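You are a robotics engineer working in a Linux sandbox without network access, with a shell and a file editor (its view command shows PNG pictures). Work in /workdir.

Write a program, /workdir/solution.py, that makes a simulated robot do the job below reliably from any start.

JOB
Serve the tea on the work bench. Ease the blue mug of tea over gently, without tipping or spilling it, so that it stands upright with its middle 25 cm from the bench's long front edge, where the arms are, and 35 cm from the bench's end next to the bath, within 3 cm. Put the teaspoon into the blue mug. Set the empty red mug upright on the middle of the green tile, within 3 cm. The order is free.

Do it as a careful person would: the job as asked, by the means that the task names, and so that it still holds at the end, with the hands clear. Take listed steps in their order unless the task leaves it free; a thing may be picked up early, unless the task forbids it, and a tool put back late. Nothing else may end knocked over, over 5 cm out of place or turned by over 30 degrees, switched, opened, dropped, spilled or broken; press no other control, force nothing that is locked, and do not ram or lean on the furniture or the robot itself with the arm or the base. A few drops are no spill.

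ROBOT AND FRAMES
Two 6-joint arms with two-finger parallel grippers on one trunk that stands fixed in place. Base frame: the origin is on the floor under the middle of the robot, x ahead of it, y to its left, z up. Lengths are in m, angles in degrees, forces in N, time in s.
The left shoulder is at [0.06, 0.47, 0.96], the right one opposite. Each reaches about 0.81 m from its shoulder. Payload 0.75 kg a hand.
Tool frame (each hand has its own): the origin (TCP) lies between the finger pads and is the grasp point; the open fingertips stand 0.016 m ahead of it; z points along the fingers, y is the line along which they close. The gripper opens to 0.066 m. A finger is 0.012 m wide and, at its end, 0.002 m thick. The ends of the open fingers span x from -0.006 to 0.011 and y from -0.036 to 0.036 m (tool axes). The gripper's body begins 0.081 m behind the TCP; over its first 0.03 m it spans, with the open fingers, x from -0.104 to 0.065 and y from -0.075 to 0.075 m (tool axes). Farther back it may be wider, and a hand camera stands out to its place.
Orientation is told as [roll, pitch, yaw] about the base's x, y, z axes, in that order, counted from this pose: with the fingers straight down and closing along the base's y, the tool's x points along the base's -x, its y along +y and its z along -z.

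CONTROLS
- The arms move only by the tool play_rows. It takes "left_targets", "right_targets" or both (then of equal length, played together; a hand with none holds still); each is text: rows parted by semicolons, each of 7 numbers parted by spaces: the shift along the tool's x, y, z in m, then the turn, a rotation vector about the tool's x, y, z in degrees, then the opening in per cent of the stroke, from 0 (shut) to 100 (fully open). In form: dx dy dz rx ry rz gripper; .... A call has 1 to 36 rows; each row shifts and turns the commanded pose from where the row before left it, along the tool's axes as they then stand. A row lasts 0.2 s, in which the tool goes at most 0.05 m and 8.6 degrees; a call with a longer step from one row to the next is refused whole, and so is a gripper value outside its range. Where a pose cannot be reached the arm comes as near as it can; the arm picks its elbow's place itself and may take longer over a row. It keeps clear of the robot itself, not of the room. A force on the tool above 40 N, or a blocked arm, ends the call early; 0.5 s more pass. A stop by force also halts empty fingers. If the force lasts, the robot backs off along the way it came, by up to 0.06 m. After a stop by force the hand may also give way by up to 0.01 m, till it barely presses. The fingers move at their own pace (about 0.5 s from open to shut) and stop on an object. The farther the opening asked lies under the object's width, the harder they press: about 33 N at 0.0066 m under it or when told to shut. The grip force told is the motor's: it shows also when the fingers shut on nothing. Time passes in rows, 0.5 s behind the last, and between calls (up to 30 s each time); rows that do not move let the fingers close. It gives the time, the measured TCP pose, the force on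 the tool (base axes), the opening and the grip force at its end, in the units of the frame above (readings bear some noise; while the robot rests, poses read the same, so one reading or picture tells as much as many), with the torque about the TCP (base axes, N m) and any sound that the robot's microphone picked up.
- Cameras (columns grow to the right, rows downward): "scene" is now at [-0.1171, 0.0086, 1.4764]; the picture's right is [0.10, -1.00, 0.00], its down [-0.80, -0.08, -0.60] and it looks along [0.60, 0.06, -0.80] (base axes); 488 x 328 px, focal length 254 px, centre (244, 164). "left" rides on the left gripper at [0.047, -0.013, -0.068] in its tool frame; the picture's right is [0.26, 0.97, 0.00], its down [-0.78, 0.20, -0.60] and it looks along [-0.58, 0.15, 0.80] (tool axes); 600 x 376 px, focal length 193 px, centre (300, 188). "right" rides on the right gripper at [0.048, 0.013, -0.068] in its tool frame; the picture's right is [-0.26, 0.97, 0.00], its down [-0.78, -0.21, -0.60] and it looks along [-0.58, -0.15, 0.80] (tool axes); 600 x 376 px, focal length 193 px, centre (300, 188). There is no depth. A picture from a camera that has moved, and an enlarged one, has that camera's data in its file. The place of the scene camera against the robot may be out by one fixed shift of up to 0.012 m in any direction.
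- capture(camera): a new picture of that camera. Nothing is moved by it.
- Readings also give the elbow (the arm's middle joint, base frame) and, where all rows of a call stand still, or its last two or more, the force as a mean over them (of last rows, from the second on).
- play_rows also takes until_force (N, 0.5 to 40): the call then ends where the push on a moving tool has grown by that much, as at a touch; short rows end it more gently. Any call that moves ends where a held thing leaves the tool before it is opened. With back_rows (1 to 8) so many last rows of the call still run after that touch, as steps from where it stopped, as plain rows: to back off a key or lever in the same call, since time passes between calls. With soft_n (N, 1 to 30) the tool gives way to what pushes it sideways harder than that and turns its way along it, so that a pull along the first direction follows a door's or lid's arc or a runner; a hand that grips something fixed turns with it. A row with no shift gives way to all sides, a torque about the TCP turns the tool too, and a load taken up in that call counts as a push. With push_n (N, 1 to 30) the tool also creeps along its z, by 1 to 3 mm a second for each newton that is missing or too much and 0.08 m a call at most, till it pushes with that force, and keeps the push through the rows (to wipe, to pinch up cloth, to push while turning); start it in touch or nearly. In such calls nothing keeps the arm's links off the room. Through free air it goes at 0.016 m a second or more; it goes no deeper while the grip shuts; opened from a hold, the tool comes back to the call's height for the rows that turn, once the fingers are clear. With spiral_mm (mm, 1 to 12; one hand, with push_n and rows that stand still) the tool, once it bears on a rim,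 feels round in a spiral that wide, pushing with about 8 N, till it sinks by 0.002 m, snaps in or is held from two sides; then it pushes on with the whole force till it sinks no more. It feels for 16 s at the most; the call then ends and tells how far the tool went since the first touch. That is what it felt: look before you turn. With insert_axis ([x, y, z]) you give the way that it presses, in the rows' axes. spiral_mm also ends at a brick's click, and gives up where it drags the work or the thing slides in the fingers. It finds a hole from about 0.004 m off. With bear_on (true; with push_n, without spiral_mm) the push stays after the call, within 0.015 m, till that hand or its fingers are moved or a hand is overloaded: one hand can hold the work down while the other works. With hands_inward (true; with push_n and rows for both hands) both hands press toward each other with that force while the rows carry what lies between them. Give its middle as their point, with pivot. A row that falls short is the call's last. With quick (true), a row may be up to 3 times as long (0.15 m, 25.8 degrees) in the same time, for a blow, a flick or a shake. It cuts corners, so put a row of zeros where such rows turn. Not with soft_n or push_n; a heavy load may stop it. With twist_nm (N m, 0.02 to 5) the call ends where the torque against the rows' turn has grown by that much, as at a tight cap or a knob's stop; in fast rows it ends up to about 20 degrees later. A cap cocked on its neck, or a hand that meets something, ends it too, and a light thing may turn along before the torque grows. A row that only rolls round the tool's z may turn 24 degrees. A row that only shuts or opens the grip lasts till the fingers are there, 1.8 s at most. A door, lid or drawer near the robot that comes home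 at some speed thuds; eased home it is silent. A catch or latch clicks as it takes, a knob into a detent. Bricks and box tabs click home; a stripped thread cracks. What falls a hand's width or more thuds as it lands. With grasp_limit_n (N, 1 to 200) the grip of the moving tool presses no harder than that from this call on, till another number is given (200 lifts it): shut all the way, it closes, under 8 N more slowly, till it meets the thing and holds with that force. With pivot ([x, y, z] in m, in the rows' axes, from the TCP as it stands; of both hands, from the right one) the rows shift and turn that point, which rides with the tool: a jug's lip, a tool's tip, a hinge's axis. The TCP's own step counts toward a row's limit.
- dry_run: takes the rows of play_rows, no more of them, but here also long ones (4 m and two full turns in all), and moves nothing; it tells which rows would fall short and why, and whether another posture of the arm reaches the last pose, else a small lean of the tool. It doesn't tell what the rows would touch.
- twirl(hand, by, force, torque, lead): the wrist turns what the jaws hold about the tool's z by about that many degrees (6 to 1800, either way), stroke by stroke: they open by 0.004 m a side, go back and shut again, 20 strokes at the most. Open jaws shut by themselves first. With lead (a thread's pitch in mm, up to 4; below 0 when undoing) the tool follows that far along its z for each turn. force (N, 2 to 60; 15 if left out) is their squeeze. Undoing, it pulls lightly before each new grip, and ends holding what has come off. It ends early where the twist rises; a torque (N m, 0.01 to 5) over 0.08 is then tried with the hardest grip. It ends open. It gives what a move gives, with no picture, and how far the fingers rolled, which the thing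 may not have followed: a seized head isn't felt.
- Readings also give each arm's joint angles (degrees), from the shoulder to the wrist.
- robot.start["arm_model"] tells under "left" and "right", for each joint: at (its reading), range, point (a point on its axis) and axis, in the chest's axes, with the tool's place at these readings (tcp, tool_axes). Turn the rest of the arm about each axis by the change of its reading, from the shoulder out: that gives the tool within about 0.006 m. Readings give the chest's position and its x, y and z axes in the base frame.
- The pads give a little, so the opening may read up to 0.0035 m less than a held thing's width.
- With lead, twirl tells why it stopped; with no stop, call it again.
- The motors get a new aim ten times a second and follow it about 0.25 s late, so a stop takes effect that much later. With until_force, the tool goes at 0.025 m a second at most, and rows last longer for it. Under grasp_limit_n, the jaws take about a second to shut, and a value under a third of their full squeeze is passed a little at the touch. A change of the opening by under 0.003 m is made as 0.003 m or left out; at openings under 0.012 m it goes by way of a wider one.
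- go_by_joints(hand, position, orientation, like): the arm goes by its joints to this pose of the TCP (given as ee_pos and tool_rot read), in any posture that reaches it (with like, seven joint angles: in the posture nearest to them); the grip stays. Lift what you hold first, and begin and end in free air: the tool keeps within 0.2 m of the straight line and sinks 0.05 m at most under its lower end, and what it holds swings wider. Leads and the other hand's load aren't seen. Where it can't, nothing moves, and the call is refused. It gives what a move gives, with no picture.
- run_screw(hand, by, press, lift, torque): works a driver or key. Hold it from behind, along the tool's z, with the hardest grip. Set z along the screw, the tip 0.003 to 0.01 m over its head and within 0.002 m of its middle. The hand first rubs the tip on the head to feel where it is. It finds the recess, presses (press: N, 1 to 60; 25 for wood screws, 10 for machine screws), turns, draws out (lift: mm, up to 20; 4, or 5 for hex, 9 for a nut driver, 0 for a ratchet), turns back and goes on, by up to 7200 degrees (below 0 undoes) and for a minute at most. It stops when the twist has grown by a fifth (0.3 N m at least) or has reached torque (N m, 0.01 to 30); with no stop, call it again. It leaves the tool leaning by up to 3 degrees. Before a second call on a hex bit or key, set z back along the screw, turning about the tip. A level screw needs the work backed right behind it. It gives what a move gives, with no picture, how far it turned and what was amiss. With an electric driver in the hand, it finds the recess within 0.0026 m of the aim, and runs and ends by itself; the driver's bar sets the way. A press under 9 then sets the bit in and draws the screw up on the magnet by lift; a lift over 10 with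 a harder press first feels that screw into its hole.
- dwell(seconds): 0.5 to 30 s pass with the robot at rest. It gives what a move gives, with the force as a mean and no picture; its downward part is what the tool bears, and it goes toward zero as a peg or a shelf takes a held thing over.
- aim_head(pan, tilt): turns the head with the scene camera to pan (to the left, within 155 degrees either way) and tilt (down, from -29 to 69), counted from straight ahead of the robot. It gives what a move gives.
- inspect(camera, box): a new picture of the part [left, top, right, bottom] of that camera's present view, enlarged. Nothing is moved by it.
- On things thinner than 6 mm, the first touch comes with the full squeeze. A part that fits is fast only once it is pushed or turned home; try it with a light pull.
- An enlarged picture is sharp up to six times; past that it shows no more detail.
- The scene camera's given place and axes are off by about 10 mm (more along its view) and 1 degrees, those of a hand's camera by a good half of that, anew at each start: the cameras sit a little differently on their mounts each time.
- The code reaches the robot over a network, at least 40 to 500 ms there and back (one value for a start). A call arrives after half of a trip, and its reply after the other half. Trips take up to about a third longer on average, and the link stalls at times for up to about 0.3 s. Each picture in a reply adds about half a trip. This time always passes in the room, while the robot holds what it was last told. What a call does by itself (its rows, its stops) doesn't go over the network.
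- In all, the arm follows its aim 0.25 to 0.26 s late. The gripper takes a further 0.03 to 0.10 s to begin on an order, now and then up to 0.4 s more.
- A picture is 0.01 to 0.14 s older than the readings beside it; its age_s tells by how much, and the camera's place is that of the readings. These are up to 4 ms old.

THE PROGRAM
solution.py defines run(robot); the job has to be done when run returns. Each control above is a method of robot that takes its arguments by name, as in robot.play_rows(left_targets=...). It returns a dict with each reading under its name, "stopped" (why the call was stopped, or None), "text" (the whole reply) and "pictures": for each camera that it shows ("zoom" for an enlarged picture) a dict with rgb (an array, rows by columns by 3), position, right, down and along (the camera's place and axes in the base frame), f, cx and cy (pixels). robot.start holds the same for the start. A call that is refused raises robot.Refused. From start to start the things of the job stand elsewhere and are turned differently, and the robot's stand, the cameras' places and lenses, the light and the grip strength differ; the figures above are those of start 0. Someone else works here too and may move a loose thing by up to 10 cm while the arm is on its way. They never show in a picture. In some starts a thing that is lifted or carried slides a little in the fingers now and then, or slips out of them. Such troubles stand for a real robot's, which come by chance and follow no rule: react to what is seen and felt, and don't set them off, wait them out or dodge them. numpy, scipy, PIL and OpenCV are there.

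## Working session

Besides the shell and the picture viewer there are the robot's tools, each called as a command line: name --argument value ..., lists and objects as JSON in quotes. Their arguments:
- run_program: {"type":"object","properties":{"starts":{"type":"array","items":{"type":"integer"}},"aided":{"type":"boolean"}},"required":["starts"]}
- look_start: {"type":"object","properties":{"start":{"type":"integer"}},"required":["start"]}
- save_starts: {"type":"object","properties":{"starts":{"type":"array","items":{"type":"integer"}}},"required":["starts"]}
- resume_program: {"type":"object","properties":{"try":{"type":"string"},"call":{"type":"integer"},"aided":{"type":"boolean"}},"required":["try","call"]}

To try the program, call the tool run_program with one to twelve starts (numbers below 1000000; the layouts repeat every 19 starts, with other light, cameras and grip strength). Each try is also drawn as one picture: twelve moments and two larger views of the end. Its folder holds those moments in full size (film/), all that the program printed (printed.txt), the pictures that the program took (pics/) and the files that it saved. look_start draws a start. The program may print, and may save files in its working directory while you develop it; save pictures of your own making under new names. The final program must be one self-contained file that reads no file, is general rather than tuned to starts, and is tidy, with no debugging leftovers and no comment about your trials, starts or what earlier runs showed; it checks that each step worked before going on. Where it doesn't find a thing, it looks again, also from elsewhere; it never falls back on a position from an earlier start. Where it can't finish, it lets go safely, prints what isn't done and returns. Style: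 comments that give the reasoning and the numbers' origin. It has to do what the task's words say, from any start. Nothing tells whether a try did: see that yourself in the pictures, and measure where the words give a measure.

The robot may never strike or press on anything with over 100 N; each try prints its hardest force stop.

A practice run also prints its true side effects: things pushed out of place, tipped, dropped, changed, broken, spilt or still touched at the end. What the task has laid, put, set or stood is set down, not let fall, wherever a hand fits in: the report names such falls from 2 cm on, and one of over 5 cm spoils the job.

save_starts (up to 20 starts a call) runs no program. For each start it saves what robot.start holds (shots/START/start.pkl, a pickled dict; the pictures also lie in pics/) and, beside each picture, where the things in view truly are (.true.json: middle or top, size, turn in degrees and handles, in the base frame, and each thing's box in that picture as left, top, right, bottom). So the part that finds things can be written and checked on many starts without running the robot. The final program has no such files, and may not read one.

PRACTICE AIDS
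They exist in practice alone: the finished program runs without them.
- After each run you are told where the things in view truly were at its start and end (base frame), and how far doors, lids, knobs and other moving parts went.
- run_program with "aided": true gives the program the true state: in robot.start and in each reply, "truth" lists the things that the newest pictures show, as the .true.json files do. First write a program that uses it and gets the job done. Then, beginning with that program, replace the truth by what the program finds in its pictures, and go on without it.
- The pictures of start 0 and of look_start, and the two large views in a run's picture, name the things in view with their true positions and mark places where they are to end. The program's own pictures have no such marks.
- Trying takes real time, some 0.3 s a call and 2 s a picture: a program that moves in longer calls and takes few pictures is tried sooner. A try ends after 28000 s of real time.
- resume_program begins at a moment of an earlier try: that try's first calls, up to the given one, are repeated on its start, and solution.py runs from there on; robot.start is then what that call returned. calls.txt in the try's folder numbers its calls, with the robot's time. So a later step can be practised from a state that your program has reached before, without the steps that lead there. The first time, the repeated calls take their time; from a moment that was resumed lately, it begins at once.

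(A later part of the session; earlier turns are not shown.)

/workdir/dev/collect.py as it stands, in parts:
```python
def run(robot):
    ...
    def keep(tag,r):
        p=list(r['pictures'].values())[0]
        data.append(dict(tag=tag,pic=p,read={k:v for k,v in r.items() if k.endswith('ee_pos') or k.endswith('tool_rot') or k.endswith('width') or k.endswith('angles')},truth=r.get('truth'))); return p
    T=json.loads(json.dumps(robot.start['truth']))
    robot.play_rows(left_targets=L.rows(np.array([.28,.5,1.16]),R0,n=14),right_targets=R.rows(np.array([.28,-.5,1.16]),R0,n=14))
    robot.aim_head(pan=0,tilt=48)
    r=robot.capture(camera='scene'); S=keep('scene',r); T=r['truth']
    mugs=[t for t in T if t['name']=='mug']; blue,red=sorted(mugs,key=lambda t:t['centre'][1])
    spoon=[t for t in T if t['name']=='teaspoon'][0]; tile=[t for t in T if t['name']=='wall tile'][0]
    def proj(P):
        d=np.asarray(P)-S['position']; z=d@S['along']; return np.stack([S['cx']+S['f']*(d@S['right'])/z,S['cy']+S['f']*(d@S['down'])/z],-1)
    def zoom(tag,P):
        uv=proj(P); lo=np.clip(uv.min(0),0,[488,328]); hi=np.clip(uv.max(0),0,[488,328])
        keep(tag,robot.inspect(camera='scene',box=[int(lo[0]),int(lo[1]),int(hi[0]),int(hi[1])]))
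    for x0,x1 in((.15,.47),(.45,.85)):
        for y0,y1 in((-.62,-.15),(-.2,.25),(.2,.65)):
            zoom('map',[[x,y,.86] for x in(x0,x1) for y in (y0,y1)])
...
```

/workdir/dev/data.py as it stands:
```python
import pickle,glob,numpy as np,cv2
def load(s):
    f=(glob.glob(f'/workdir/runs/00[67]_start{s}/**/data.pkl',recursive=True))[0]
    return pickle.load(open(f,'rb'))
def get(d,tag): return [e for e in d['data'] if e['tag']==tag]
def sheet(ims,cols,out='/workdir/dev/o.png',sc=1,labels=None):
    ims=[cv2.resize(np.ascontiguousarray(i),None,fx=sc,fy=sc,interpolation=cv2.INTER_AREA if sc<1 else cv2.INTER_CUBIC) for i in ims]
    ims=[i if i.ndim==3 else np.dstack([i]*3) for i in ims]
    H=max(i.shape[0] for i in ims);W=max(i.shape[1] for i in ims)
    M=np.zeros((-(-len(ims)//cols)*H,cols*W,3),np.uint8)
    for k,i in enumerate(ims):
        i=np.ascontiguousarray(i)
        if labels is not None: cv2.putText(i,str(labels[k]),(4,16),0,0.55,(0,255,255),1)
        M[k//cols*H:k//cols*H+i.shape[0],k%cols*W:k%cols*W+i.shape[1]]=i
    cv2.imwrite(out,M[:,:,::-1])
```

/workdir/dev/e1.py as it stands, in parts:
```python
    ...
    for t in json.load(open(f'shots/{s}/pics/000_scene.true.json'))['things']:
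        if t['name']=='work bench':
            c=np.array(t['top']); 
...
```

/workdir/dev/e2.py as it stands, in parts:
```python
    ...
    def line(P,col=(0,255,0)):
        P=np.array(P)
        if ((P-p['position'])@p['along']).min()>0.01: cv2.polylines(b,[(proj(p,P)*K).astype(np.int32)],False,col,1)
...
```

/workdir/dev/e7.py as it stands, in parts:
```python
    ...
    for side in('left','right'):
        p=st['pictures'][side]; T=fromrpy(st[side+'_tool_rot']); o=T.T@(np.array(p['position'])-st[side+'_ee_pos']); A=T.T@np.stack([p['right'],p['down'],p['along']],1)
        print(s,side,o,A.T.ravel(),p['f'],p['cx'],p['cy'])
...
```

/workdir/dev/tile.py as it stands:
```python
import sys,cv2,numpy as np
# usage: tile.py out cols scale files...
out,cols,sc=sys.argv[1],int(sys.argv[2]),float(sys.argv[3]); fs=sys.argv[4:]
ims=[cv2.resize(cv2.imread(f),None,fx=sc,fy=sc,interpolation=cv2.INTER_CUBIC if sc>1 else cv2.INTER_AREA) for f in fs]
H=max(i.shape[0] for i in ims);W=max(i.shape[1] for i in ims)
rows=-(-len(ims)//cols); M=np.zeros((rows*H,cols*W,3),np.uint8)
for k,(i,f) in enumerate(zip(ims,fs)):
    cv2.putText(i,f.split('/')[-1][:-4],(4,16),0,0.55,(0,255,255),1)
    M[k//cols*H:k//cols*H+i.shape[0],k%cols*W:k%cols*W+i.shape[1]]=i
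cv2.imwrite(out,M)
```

View /workdir/dev/o.png

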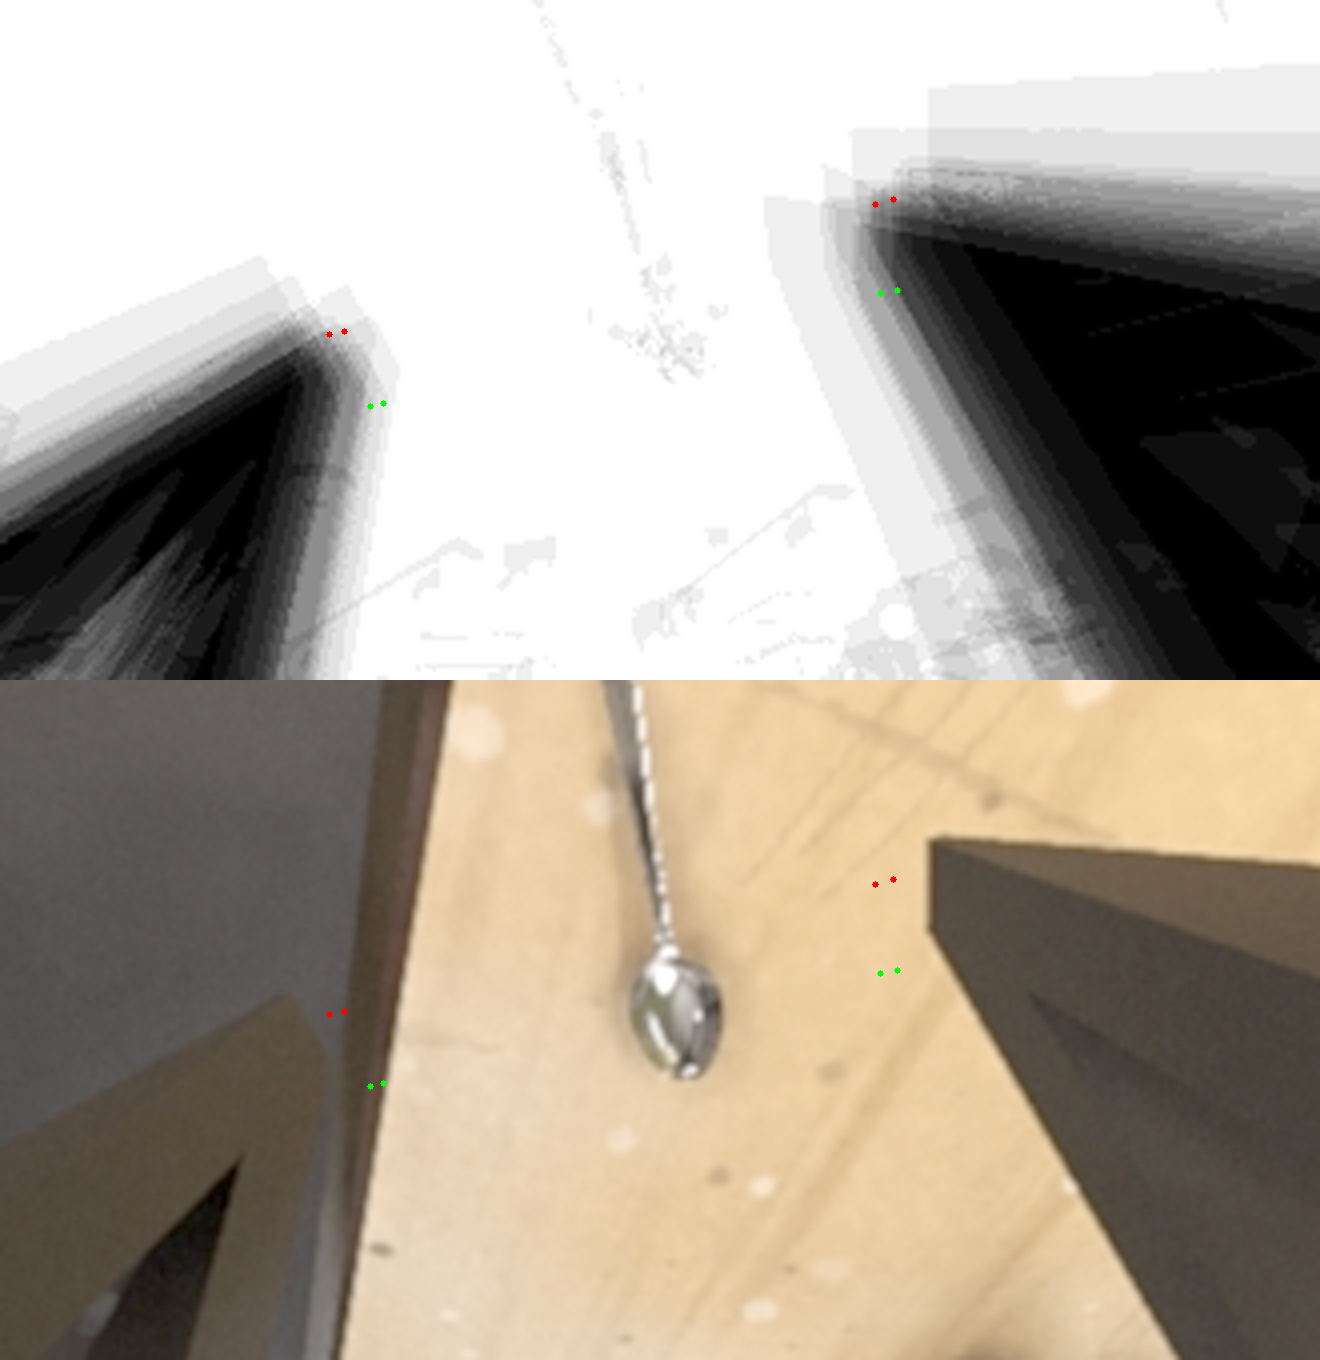

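```bash
cd /workdir/dev; cat > lay.py <<'E'
from data import *
import json
def layout(s):
    if s==0: T=json.load(open('/workdir/shots/0/pics/000_scene.true.json')) if glob.glob('/workdir/shots/0/pics/000_scene.true.json') else None
    else: T=load(s)['truth']
    if isinstance(T,dict): T=[v for v in T.values() if isinstance(v,list)][0]
    blue,red=sorted([t for t in T if t['name']=='mug'],key=lambda t:t['centre'][1])
    g=lambda n:[t for t in T if t['name']==n][0]
    b=g('work bench')['top']
    return dict(blue=np.array(blue['centre'][:2])+[.019,0],red=np.array(red['centre'][:2])+[.019,0],spoon=np.array([*g('teaspoon')['centre'][:2],g('teaspoon')['yaw']]),tile=np.array([*g('wall tile')['centre'][:2],g('wall tile')['yaw']]),front=b[0]-.39,end=b[1]-.85,T=T)
if __name__=='__main__':
    ims=[]
    for s in range(19):
        try: L=layout(s)
        except Exception as e: print(s,e); continue
        im=np.full((300,480,3),255,np.uint8); P=lambda p:(int((.6-p[1])*400),int((.85-p[0])*400))
        cv2.line(im,P((L['front'],.6)),P((L['front'],L['end'])),(0,0,0)); cv2.line(im,P((.9,L['end'])),P((L['front'],L['end'])),(0,0,0))
        for t in L['T']:
            if 'size' in t and 'centre' in t and t['name']!='mug':
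                a=np.radians(t['yaw']); u=np.array([np.cos(a),np.sin(a)]); v=np.array([-u[1],u[0]]); c=np.array(t['centre'][:2])
                q=np.array([P(c+u*i*t['size'][0]/2+v*j*t['size'][1]/2) for i,j in((1,1),(1,-1),(-1,-1),(-1,1))]); cv2.polylines(im,[q],True,(0,160,0) if 'tile' in t['name'] else (90,90,90))
                if t['name']=='teaspoon': cv2.circle(im,P(c+u*.048),7,(0,0,0),-1)
            elif t['name']=='roller wheel': cv2.circle(im,P(t['centre']),11,(90,90,90),-1)
        G=np.array([L['front']+.25,L['end']+.35])
        cv2.circle(im,P(L['blue']),16,(0,0,255),-1); cv2.circle(im,P(L['red']),16,(255,0,0),-1); cv2.circle(im,P(G),16,(0,0,255),1); cv2.line(im,P(G),P(L['blue']),(0,0,255))
        cv2.putText(im,str(s),(5,290),0,.7,(0,0,0),2); cv2.rectangle(im,(0,0),(479,299),(0,0,0)); ims.append(im[40:])
    sheet(ims,4,sc=.85)
E
python3 lay.py; ls ../runs/004_start0/pics ../runs/003_start0/pics ../runs/003_start0/film
```

```text
../runs/003_start0/film:
00_0s.png
01_15s.png
02_27s.png
03_34s.png
04_44s.png
05_54s.png
06_65s.png
07_75s.png
08_88s.png
09_94s.png
10_106s.png
11_114s.png

../runs/003_start0/pics:
000_left.json
000_left.png
000_right.json
000_right.png
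000_scene.json
000_scene.png
007_left.json
007_left.png
010_left.json
010_left.png
013_zoom.json
013_zoom.png
014_left.json
014_left.png
016_zoom.json
016_zoom.png
017_left.json
017_left.png
020_zoom.json
020_zoom.png
021_left.json
021_left.png
023_zoom.json
023_zoom.png
024_left.json
024_left.png
031_zoom.json
031_zoom.png
036_left.json
036_left.png
038_zoom.json
038_zoom.png
039_left.json
039_left.png
042_zoom.json
042_zoom.png
043_left.json
043_left.png
045_zoom.json
045_zoom.png
051_zoom.json
051_zoom.png
053_left.json
053_left.png
057_left.json
057_left.png
059_zoom.json
059_zoom.png
060_left.json
060_left.png
063_zoom.json
063_zoom.png
064_left.json
064_left.png
067_zoom.json
067_zoom.png
068_left.json
068_left.png
070_zoom.json
070_zoom.png
075_zoom.json
075_zoom.png
078_right.json
078_right.png
080_right.json
080_right.png
095_zoom.json
095_zoom.png
096_right.json
096_right.png
100_zoom.json
100_zoom.png
101_right.json
101_right.png
104_zoom.json
104_zoom.png
105_right.json
105_right.png
107_zoom.json
107_zoom.png
108_right.json
108_right.png
111_zoom.json
111_zoom.png
112_right.json
112_right.png

../runs/004_start0/pics:
000_left.json
000_left.png
000_right.json
000_right.png
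000_scene.json
000_scene.png
003_zoom.json
003_zoom.png
010_zoom.json
010_zoom.png
011_right.json
011_right.png
014_zoom.json
014_zoom.png
015_right.json
015_right.png
017_zoom.json
017_zoom.png
018_right.json
018_right.png
023_zoom.json
023_zoom.png
024_right.json
024_right.png
031_zoom.json
031_zoom.png
032_right.json
032_right.png
035_zoom.json
035_zoom.png
036_right.json
036_right.png
038_zoom.json
038_zoom.png
039_right.json
039_right.png
044_zoom.json
044_zoom.png
045_right.json
045_right.png
052_zoom.json
052_zoom.png
053_right.json
053_right.png
056_zoom.json
056_zoom.png
057_right.json
057_right.png
059_zoom.json
059_zoom.png
060_right.json
060_right.png
065_zoom.json
065_zoom.png
066_right.json
066_right.png
073_zoom.json
073_zoom.png
074_right.json
074_right.png
077_zoom.json
077_zoom.png
078_right.json
078_right.png
080_zoom.json
080_zoom.png
081_right.json
081_right.png
086_zoom.json
086_zoom.png
087_right.json
087_right.png
094_zoom.json
094_zoom.png
095_right.json
095_right.png
097_zoom.json
097_zoom.png
099_right.json
099_right.png
101_zoom.json
101_zoom.png
102_right.json
102_right.png
107_zoom.json
107_zoom.png
108_right.json
108_right.png
```

View /workdir/dev/o.png

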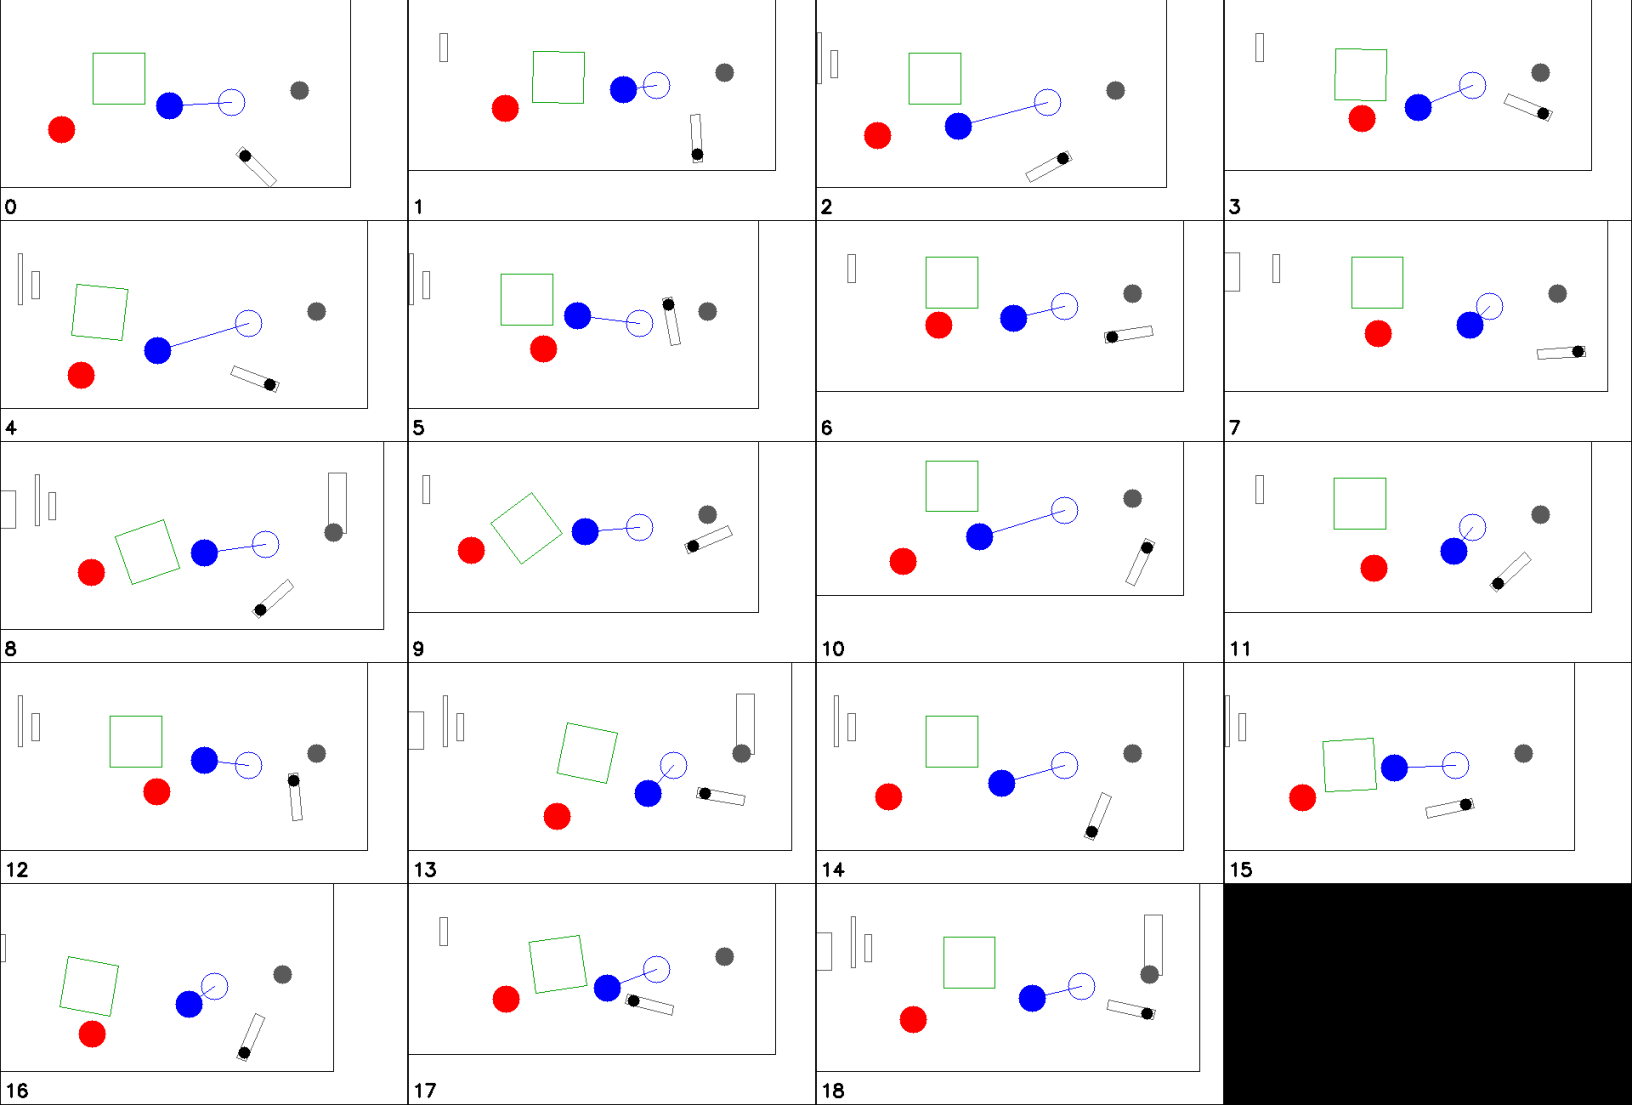

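```bash
cd /workdir; python3 dev/tile.py dev/o.png 3 1.1 runs/003_start0/pics/{016,023,042,059,067}_zoom.png runs/004_start0/pics/{014,035}_zoom.png runs/003_start0/film/{02_27s,10_106s}.png; python3 -c "
import cv2;print(cv2.imread('runs/003_start0/film/02_27s.png').shape)"
```

```text
(400, 640, 3)
```

View /workdir/dev/o.png

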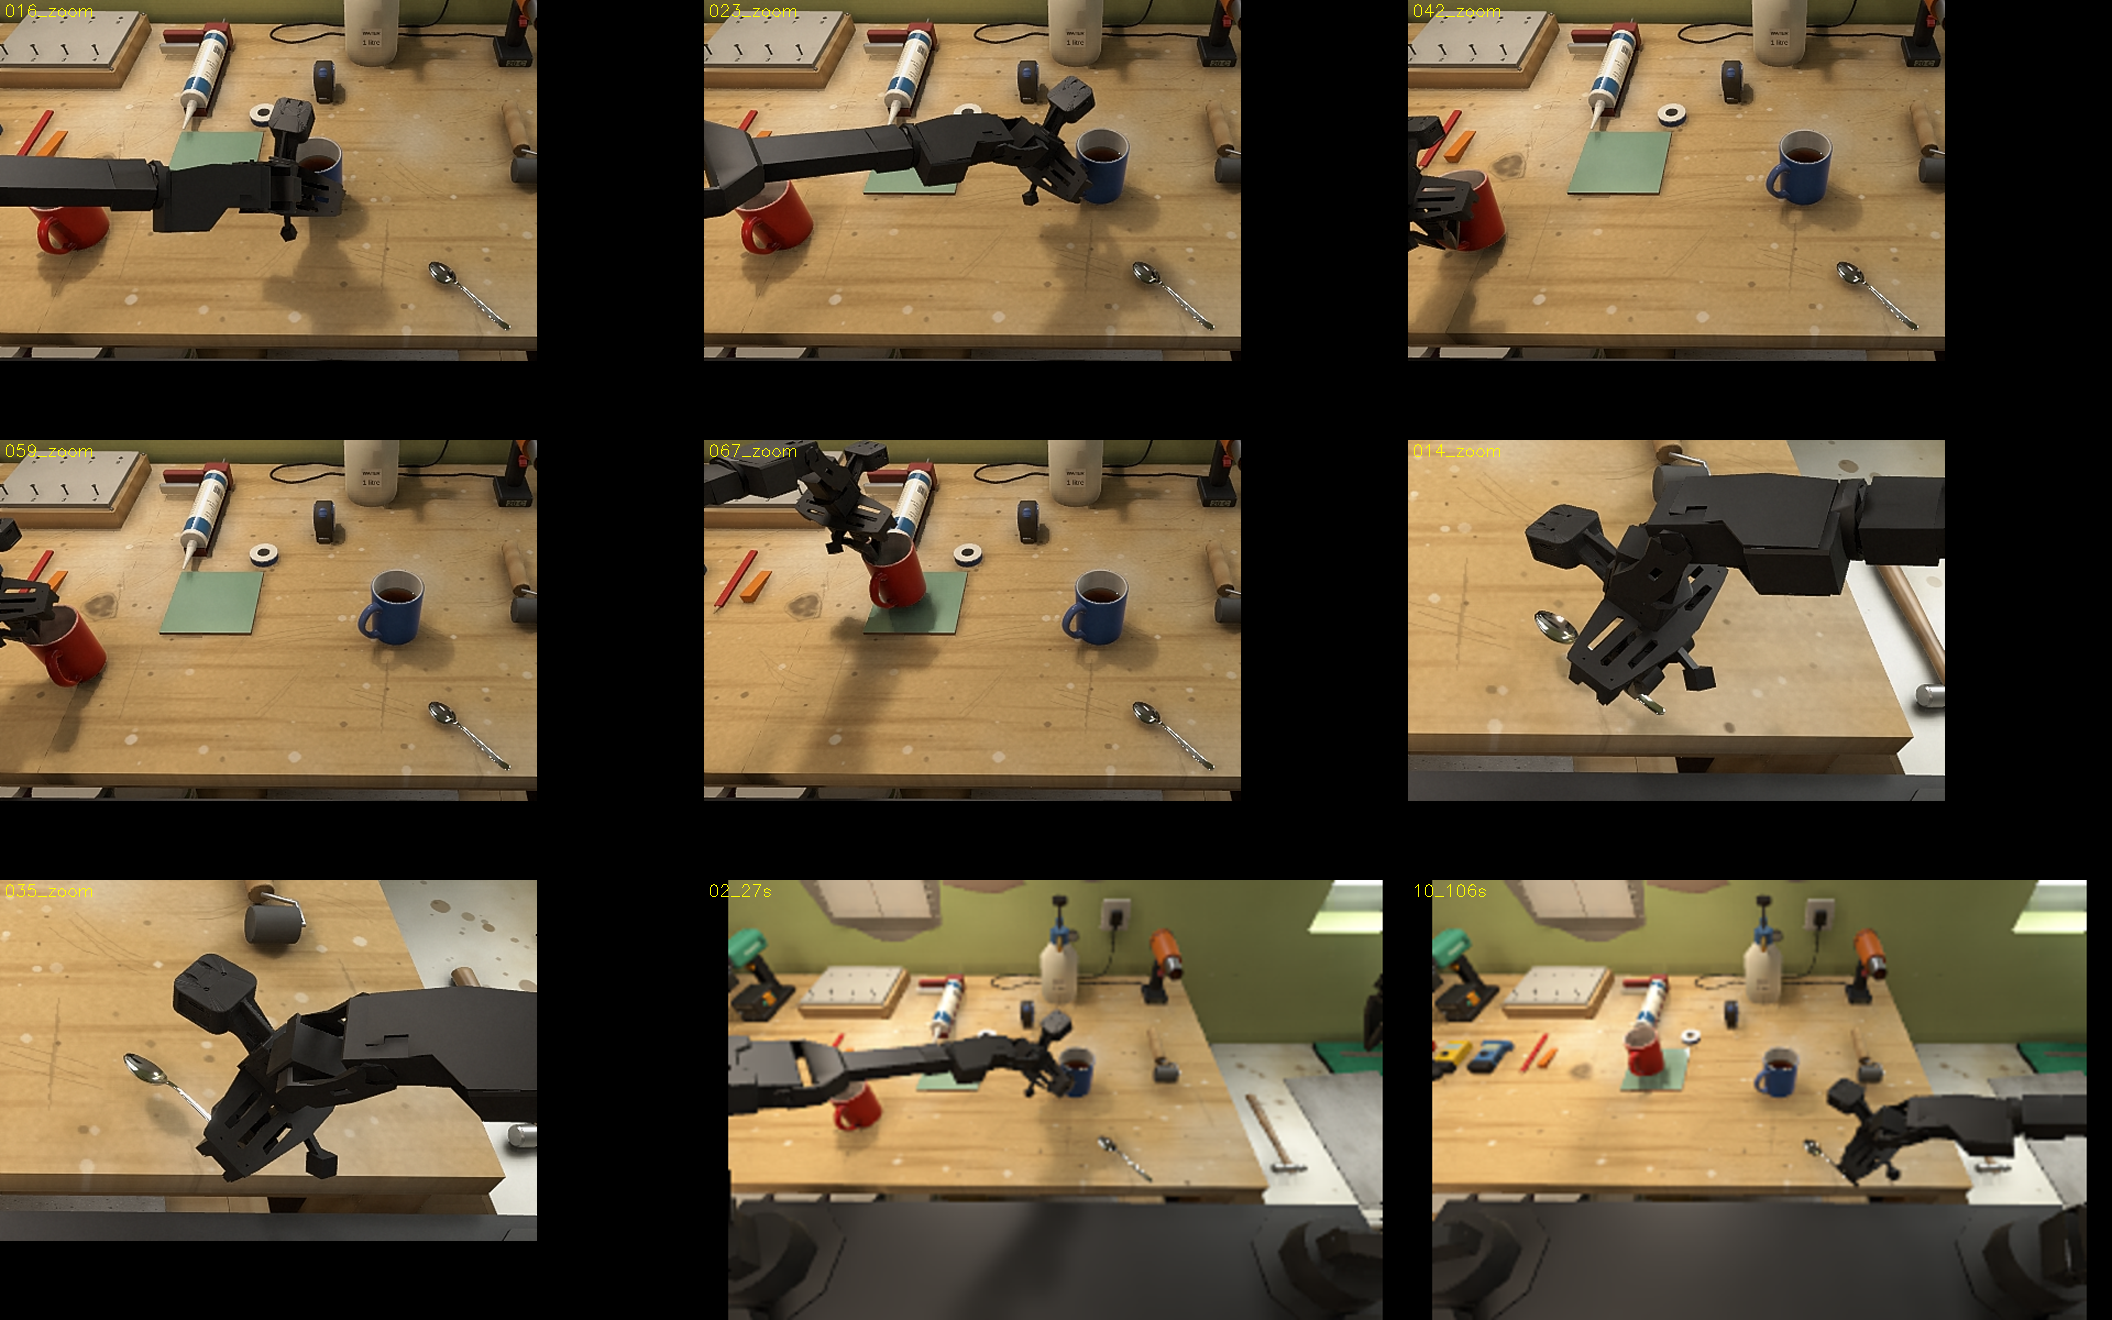

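```bash
mkdir -p /workdir/src; cd /workdir/src; cat > a_head.py <<'E'
"""Serve the tea: red mug onto the tile, blue mug to its place, teaspoon into the blue mug."""

import copy

import cv2
import numpy as np
from scipy.optimize import least_squares, minimize
from scipy.spatial.transform import Rotation

BENCH = 0.86
TILE_SIDE, TILE_TOP = 0.15, BENCH + 0.007
MUG_RADIUS, MUG_HEIGHT = 0.039, 0.095
HANDLE = np.array([(.048, .082), (.056, .083), (.066, .078), (.072, .068), (.0735, .055),
                   (.071, .042), (.063, .028), (.052, .019)])
SPOON = np.array([(-.070, .0030, .002), (-.060, .0042, .002), (-.040, .0035, .003),
                  (-.025, .0030, .005), (.000, .0023, .009), (.018, .0023, .012),
                  (.026, .0070, .012), (.034, .0120, .012), (.045, .0145, .012),
                  (.056, .0125, .012), (.065, .0075, .012), (.070, .0010, .012)])
UP = np.array([0.0, 0.0, 1.0])


def turn(axis, degrees):
    return Rotation.from_euler(axis, degrees, degrees=True).as_matrix()


def heading(degrees):
    """Level unit vector(s) at that angle from the base's x."""
    a = np.radians(degrees)
    return np.stack([np.cos(a), np.sin(a), 0 * a], -1)


def bearing(vector):
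    return np.degrees(np.arctan2(vector[1], vector[0]))


def wrap(degrees):
    return (degrees + 180) % 360 - 180


def apart(a, b):
    """Distance as seen from above."""
    return np.linalg.norm(np.asarray(a)[..., :2] - np.asarray(b)[..., :2], axis=-1)


def points(x, y, z):
    return np.stack(np.broadcast_arrays(x, y, z), -1).astype(float)


def ramp(value, low, high):
    return np.clip((value - low) / (high - low), 0, 1).astype(np.float32)

E
cat > b_vision.py <<'E'

# ------------------------------------------------------------------ pictures

class View:
    """A picture with its pinhole camera."""

    WOOD = np.array([200, 155, 95], np.float32)

    def __init__(self, picture):
        self.position = np.array(picture['position'], float)
        self.axes = np.array([picture['right'], picture['down'], picture['along']], float).T
        self.f = picture['f']
        self.centre = np.array([picture['cx'], picture['cy']], float)
        rgb = picture['rgb'].astype(np.float32)
        r, g, b = np.moveaxis(rgb, -1, 0)
        wood = (r > 1.25 * b) & (g > 0.6 * r) & (g < r) & (r > 0.5 * np.percentile(r, 90))
        if wood.mean() > 0.03:
            rgb *= self.WOOD / np.median(rgb[wood], axis=0)
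        self.rgb = rgb

    def moved(self, change):
        """The same picture with the camera shifted by change[:3] and turned by change[3:6]."""
        view = copy.copy(self)
        view.position = self.position + change[:3]
        view.axes = Rotation.from_rotvec(change[3:6], degrees=True).as_matrix() @ self.axes
        return view

    def pixels(self, where):
        local = (where - self.position) @ self.axes
        return self.centre + self.f * local[..., :2] / np.maximum(local[..., 2:], 1e-3)

    def edges(self, where, along):
        """Pixels and outward normals of outline points that run anticlockwise along `along`."""
        px = self.pixels(where)
        tangent = self.pixels(where + 1e-4 * along) - px
        tangent /= np.linalg.norm(tangent, axis=-1, keepdims=True) + 1e-12
        return px, tangent[..., ::-1] * [-1, 1]

    def colour(self, name):
        """How much each pixel has that colour, from 0 to 1."""
        r, g, b = np.moveaxis(self.rgb, -1, 0)
        if name == 'red':
            return ramp((r - g) / (r + g + 10), 0.25, 0.50)
        if name == 'blue':
            return ramp((b - r) / (r + b + 10), -0.08, 0.12)
        if name == 'green':
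            return ramp((g - r) / (r + g + 10), -0.05, 0.05) * ramp(g, 30, 70)
        return (ramp((r - b) / (r + b + 10), 0.08, 0.20) * ramp((r - g) / (r + g + 10), 0.02, 0.07)
                * ramp((r - g) / (r + g + 10), 0.30, 0.22) * ramp(r, 80, 130))


def sample(image, px, outside=np.nan):
    """The image at the pixels px, whose centres lie at +0.5."""
    flat = np.clip(px.reshape(-1, 2) - 0.5, -9, 9999).astype(np.float32)
    count = len(flat)
    flat = np.resize(flat, (-(-count // 1024), 1024, 2))     # remap takes no side over 32767
    values = cv2.remap(image, flat, None, cv2.INTER_LINEAR, borderValue=(outside,) * 4)
    return values.reshape(-1, *image.shape[2:])[:count].reshape(px.shape[:-1] + image.shape[2:])


def contrast(inside, px, out, depths):
    """How much more `inside` is just within an outline than just outside, per outline point."""
    return np.mean([np.nan_to_num(sample(inside, px - d * out) - sample(inside, px + d * out))
                    for d in depths], axis=0)


def fit_outlines(parts, guess, spread, reaches):
    """Adjust parameters till outlines lie on the borders of their colours."""
    x = guess = np.array(guess, float)
    for reach in reaches:
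        offsets = np.arange(-reach, reach + 0.1, 0.25)
        borders = []
        for inside, outline in parts:
            px, out = outline(x)
            step = contrast(inside, px + out * offsets[:, None, None], out, (0.6, 1.2, 1.8))
            borders.append((px + out * offsets[step.argmax(0), None], out, ramp(step.max(0), 0.2, 0.6)))
        px, out, trust = map(np.concatenate, zip(*borders))

        def misses(x):
            return ((np.concatenate([outline(x)[0] for _, outline in parts]) - px) * out).sum(-1)

        for _ in range(2):
            weight = np.sqrt(trust) / (1 + (misses(x) / (0.5 * reach)) ** 2)
            x = least_squares(lambda x: np.r_[weight * misses(x), (x - guess) / spread], x, x_scale=spread).x
    return x, [contrast(inside, *outline(x), (1.5, 3)).mean() for inside, outline in parts]


def bench_grid(low, high, step):
    x, y = np.meshgrid(np.arange(low[0], high[0], step), np.arange(low[1], high[1], step), indexing='ij')
    return points(x, y, BENCH)


def from_above(view, image, grid):
    return sample(image, view.pixels(grid), outside=0)


# ------------------------------------------------------------------ things in pictures

def mug_outline(view, foot, lean=(0, 0)):
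    """The border of the mug's coloured wall: near half of the rim, both sides, near half of the foot."""
    foot = np.asarray(foot, float)[..., None, :]
    axes = Rotation.from_rotvec([*lean, 0], degrees=True).as_matrix()
    eye = (view.position - foot) @ axes
    facing = np.degrees(np.arctan2(eye[..., 1], eye[..., 0]))
    half = np.degrees(np.arccos(np.minimum(MUG_RADIUS / apart(eye, 0 * eye), 1)))
    arc, side, one = np.linspace(-0.9, 0.9, 20), np.linspace(0.008, 0.09, 12), np.ones(12)
    angle = facing + half * np.r_[arc, arc, one, -one]
    radius = np.r_[np.full(20, MUG_RADIUS - 0.0015), np.full(44, MUG_RADIUS)]
    height = np.r_[np.full(20, 0.001), np.full(20, MUG_HEIGHT - 0.001), side, side]
    where = heading(angle) * radius[:, None] + UP * height[:, None]
    along = heading(angle + 90) * np.repeat([1, -1, 0], [20, 20, 24])[:, None] + UP * np.r_[np.zeros(40), one, -one][:, None]
    return view.edges(foot + where @ axes.T, along @ axes.T)


def handle_direction(view, inside, foot):
    """The bearing at which the most of a handle shows beyond the mug's wall."""
    angles = np.arange(0, 360, 2.0)
    where = foot + heading(angles)[:, None] * HANDLE[:, :1] + UP * HANDLE[:, 1:]
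    ring = foot + heading(angles) * MUG_RADIUS
    hull = cv2.convexHull(view.pixels(np.r_[ring, ring + UP * MUG_HEIGHT]).astype(np.int32))
    body = cv2.fillConvexPoly(np.zeros_like(inside), hull, 1)
    evidence = (inside - 0.3) * (1 - cv2.dilate(body, np.ones((5, 5))))
    score = sample(evidence, view.pixels(where), outside=0).mean(1)
    score = sum(np.roll(score, k) * (4 - abs(k)) for k in range(-3, 4)) / 16
    return wrap(angles[score.argmax()]), score.max()


def find_mug(view, colour, low, high, floor=BENCH):
    inside = view.colour(colour)
    feet = bench_grid(low, high, 0.006).reshape(-1, 3)
    feet[:, 2] = floor
    pixel = view.f / np.linalg.norm(feet - view.position, axis=1)[:, None, None] / 1000
    near = cv2.dilate(inside, np.ones((25, 25)))
    keep = sample(near, view.pixels(feet + UP * 0.02), outside=0) > 0.5
    if not keep.any():
        return None
    px, out = mug_outline(view, feet[keep])
    guess = feet[keep][contrast(inside, px, out * pixel[keep], (3, 6, 10)).mean(1).argmax()]
    x, (score,) = fit_outlines([(inside, lambda x: mug_outline(view, x[:3], x[3:]))],
                               [*guess, 0, 0], [0.05, 0.05, 0.001, 1, 1], (10, 6, 4, 3))
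    return x, score, handle_direction(view, inside, x[:3])


def tile_outline(view, x, y, yaw):
    sides = yaw + np.repeat([0, 90, 180, 270], 24)
    along = heading(sides + 90)
    where = (heading(sides) + along * np.tile(np.linspace(-0.93, 0.93, 24), 4)[:, None]) * TILE_SIDE / 2
    return view.edges(where + [x, y, TILE_TOP], along)


def guess_tile(view, low, high):
    step = 0.002
    green = from_above(view, view.colour('green'), bench_grid(low, high, step)) > 0.6
    green = cv2.morphologyEx(green.astype(np.uint8), cv2.MORPH_OPEN, np.ones((3, 3)))
    count, labels, stats, _ = cv2.connectedComponentsWithStats(green)
    if count < 2:
        return None
    blob = np.argwhere(labels == 1 + stats[1:, cv2.CC_STAT_AREA].argmax())
    middle, _, yaw = cv2.minAreaRect(blob.astype(np.float32))
    return np.r_[np.array(low) + step * np.array(middle), yaw]


def guess_edge(view, wood, axis, span, across):
    """Where the bench top begins along the base's x (axis 0) or y (axis 1)."""
    at, slope, run = np.meshgrid(np.arange(*span, 0.002), np.arange(-0.08, 0.081, 0.01), np.linspace(*across, 40), indexing='ij')
    at = at + slope * (run - np.mean(across))

    def wood_at(inward):
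        return sample(wood, view.pixels(points(*(at + inward, run)[::1 - 2 * axis], BENCH)), outside=0)

    score = sum(wood_at(d) - wood_at(-d) for d in (0.002, 0.006, 0.012)).mean(-1)
    return at[np.unravel_index(score.argmax(), score.shape)].mean()


def calibrate_scene(view):
    wood, green = view.colour('wood'), view.colour('green')
    front = guess_edge(view, wood, 0, (0.1, 0.42), (-0.3, 0.45))
    end = guess_edge(view, wood, 1, (-0.68, -0.25), (front + 0.02, front + 0.42))
    tile = guess_tile(view, (front, end + 0.02), (0.8, 0.6))
    if tile is None:
        return None
    run = np.linspace(0.02, 1, 60)
    parts = [(green, lambda x: tile_outline(view.moved(x), *x[8:])),
             (wood, lambda x: view.moved(x).edges(points(x[6], x[7] + 0.9 * run, BENCH), heading(-90))),
             (wood, lambda x: view.moved(x).edges(points(x[6] + 0.45 * run, x[7], BENCH), heading(0)))]
    x, scores = fit_outlines(parts, [0] * 6 + [front, end, *tile],
                             [1e-4, 1e-4, 0.02, 2, 2, 2, 0.1, 0.1, 0.1, 0.1, 20], (20, 12, 6, 3, 2))
    return x, scores


def stitch(pictures, f=800):
    """One large picture from enlarged parts of one view."""
    size = np.array(pictures[0]['rgb'].shape[1::-1])
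    corners = np.array([(np.array([[0, 0], size]) - [p['cx'], p['cy']]) * f / p['f'] for p in pictures])
    low, high = corners[:, 0].min(0), corners[:, 1].max(0)
    whole = np.zeros((*(high - low).astype(int)[::-1], 3), np.uint8)
    for p, corner in zip(pictures, corners[:, 0]):
        scale = f / p['f']
        shift = corner - low + (scale - 1) / 2
        cv2.warpAffine(p['rgb'], np.c_[scale * np.eye(2), shift], whole.shape[1::-1], whole,
                       cv2.INTER_LINEAR, cv2.BORDER_TRANSPARENT)
    return dict(pictures[0], rgb=whole, f=f, cx=-low[0], cy=-low[1])
E
cd ../dev; cat > v1.py <<'E'
import sys,time
exec(open('../src/a_head.py').read()+open('../src/b_vision.py').read())
from data import *
from lay import layout
np.set_printoptions(precision=3,suppress=True,linewidth=200)
ims=[]; cal={}
for s in range(1,19):
    d=load(s); L=layout(s); t=time.time()
    v=View(stitch([e['pic'] for e in get(d,'map')]))
    x,sc=calibrate_scene(v); v=v.moved(x); c=x[6:8]; c0=np.array([L['front'],L['end']]); off=c-c0; cal[s]=x
    o=[]
    for col in('red','blue'):
        m,msc,h=find_mug(v,col,c+.03,(.7,.6)); o.append(f"{col} {((m[:2]-off-L[col])*1000).round(0)} z{(m[2]-BENCH)*1000:.0f} {m[3:].round(0)} {msc:.2f} h{h[0]:.0f} {h[1]:.2f}")
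    print(s,'z %.0f'%(x[2]*1000),x[3:6].round(1),'off',(off*1000).round(0),np.round(sc,2),'tile',((x[8:10]-off-L['tile'][:2])*1000).round(0),'%.1f'%((x[10]-L['tile'][2]+45)%90-45),*o,'%.1fs'%(time.time()-t))
    ims.append(np.clip(from_above(v,v.rgb,bench_grid((.15,-.6),(.8,.6),.003))[::-1,::-1],0,255).astype(np.uint8))
pickle.dump(cal,open('cal.pkl','wb'))
sheet(ims,4)
E
python3 v1.py
```

```text
1 z -5 [1.3 0.7 0.5] off [  4. -24.] [0.91 0.62 0.92] tile [5. 6.] -0.2 red [ 3. 11.] z-0 [1. 0.] 0.59 h-176 0.00 blue [6. 5.] z-0 [ 1. -0.] 0.54 h154 0.00 0.3s
2 z 6 [ 0.3  1.  -1.2] off [ 3. -8.] [0.74 0.79 0.94] tile [4. 7.] -0.1 red [ 3. 12.] z-0 [1. 0.] 0.61 h-178 0.40 blue [3. 8.] z-0 [1. 1.] 0.57 h-162 0.00 0.3s
3 z 6 [ 0.  -0.3 -0. ] off [12. -3.] [0.73 0.64 0.96] tile [4. 4.] -0.2 red [2. 5.] z-0 [ 1. -0.] 0.56 h-170 0.00 blue [4. 2.] z-0 [0. 0.] 0.57 h172 0.00 0.3s
4 z 1 [-0.4  0.3 -0.3] off [-10.  -8.] [0.93 0.77 0.95] tile [ 4. 13.] 0.4 red [ 1. 16.] z0 [0. 0.] 0.55 h-180 0.49 blue [ 3. 12.] z0 [0. 1.] 0.53 h-162 -0.03 0.3s
5 z 7 [ 0.3  0.5 -0. ] off [ 6. 11.] [0.7  0.77 0.95] tile [4. 8.] -0.0 red [4. 8.] z-0 [ 1. -0.] 0.62 h-180 0.08 blue [7. 5.] z-0 [-0. -0.] 0.61 h172 0.00 0.3s
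6 z 8 [0.3 0.  0.4] off [-0.  9.] [0.74 0.65 0.94] tile [3. 5.] 0.2 red [3. 7.] z-0 [1. 0.] 0.61 h-174 0.00 blue [5. 3.] z-0 [ 1. -0.] 0.52 h168 0.00 0.3s
7 z 5 [-0.6  0.7  0.5] off [ -5. -15.] [0.8  0.62 0.83] tile [4. 7.] 0.1 red [3. 7.] z-0 [ 0. -0.] 0.59 h-176 0.00 blue [5. 3.] z-0 [ 0. -0.] 0.55 h152 0.00 0.3s
8 z 8 [-0.3  0.2  0.2] off [1. 9.] [0.8  0.74 0.93] tile [4. 7.] -0.2 red [ 3. 11.] z-0 [ 1. -0.] 0.57 h-178 0.32 blue [5. 5.] z-0 [ 0. -0.] 0.53 h174 0.00 0.3s
9 z -1 [-0.3 -0.6 -0.3] off [-10.   3.] [0.86 0.64 0.91] tile [4. 8.] -0.1 red [ 3. 13.] z-0 [1. 0.] 0.62 h-178 0.31 blue [6. 5.] z-0 [-0. -0.] 0.57 h168 0.00 0.3s
10 z -3 [0.6 0.  0.9] off [-2.  7.] [0.75 0.56 0.97] tile [6. 7.] 0.0 red [ 2. 10.] z-0 [1. 0.] 0.58 h-178 0.24 blue [5. 5.] z-0 [ 0. -0.] 0.53 h176 0.00 0.3s
11 z 16 [ 0.9  0.4 -0.3] off [14. -8.] [0.78 0.57 0.93] tile [5. 6.] 0.1 red [4. 6.] z-0 [ 1. -0.] 0.56 h-178 0.02 blue [6. 2.] z-0 [ 1. -0.] 0.52 h162 0.00 0.3s
12 z -2 [-1.1  0.9 -0.5] off [  6. -17.] [0.77 0.8  0.97] tile [4. 8.] -0.2 red [3. 8.] z-0 [ 0. -0.] 0.54 h-178 0.00 blue [5. 6.] z-0 [-0.  0.] 0.56 h160 0.00 0.3s
13 z 3 [ 0.2 -1.  -0.5] off [5. 1.] [0.96 0.73 0.9 ] tile [4. 7.] -0.2 red [2. 9.] z-0 [ 0. -0.] 0.52 h178 0.20 blue [5. 5.] z-0 [ 0. -0.] 0.52 h164 -0.02 0.3s
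14 z -4 [-0.   0.7 -1.1] off [-10.  12.] [0.89 0.75 0.93] tile [5. 6.] 0.0 red [ 2. 11.] z0 [1. 0.] 0.57 h-178 0.34 blue [5. 4.] z-0 [ 0. -0.] 0.51 h-166 -0.00 0.3s
15 z 4 [ 0.8 -0.1 -0.4] off [-7.  8.] [0.68 0.74 0.95] tile [4. 5.] -0.1 red [3. 9.] z-0 [1. 0.] 0.53 h-178 0.35 blue [7. 2.] z-0 [-0. -0.] 0.64 h178 0.00 0.3s
16 z 8 [ 0.5 -0.   0.6] off [11.  8.] [0.62 0.79 0.96] tile [ 4. 11.] -0.3 red [ 2. 12.] z-0 [1. 0.] 0.55 h-180 0.37 blue [4. 6.] z-0 [0. 1.] 0.62 h-168 -0.00 0.3s
17 z 7 [ 1.4 -0.2  0.1] off [-0. 17.] [0.85 0.63 0.96] tile [4. 5.] 0.3 red [3. 9.] z-0 [1. 0.] 0.58 h-178 0.15 blue [5. 2.] z-0 [1. 0.] 0.61 h172 0.00 0.3s
18 z -10 [-2.8 -1.7 -1.8] off [  15. -127.] [0.77 0.72 0.24] tile [12. 60.] -1.1 red [ 3. 66.] z-0 [-1. -2.] 0.52 h178 0.23 blue [12. 60.] z-0 [-2. -1.] 0.53 h158 0.00 0.3s
```

```bash
cd /workdir/dev; cat > v2.py <<'E'
exec(open('../src/a_head.py').read()+open('../src/b_vision.py').read())
from data import *
from lay import layout
cal=pickle.load(open('cal.pkl','rb')); ims=[]
for s in(18,10):
    v=View(stitch([e['pic'] for e in get(load(s),'map')])).moved(cal[s]); im=np.clip(v.rgb,0,255).astype(np.uint8)
    for col in('red','blue'):
        m,msc,h=find_mug(v,col,cal[s][6:8]+.03,(.7,.6))
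        for q in mug_outline(v,m[:3],m[3:])[0]: im[int(q[1]),int(q[0])]=[0,255,0]
    ims+=[im,(255*np.dstack([v.colour('wood')*.5+v.colour('red')*.5,v.colour('wood')*.5+v.colour('green')*.5,v.colour('blue')])).astype(np.uint8)]
sheet(ims[:2]+ims[3:],1,sc=.9)
E
python3 v2.py
```

```text
(no output)
```

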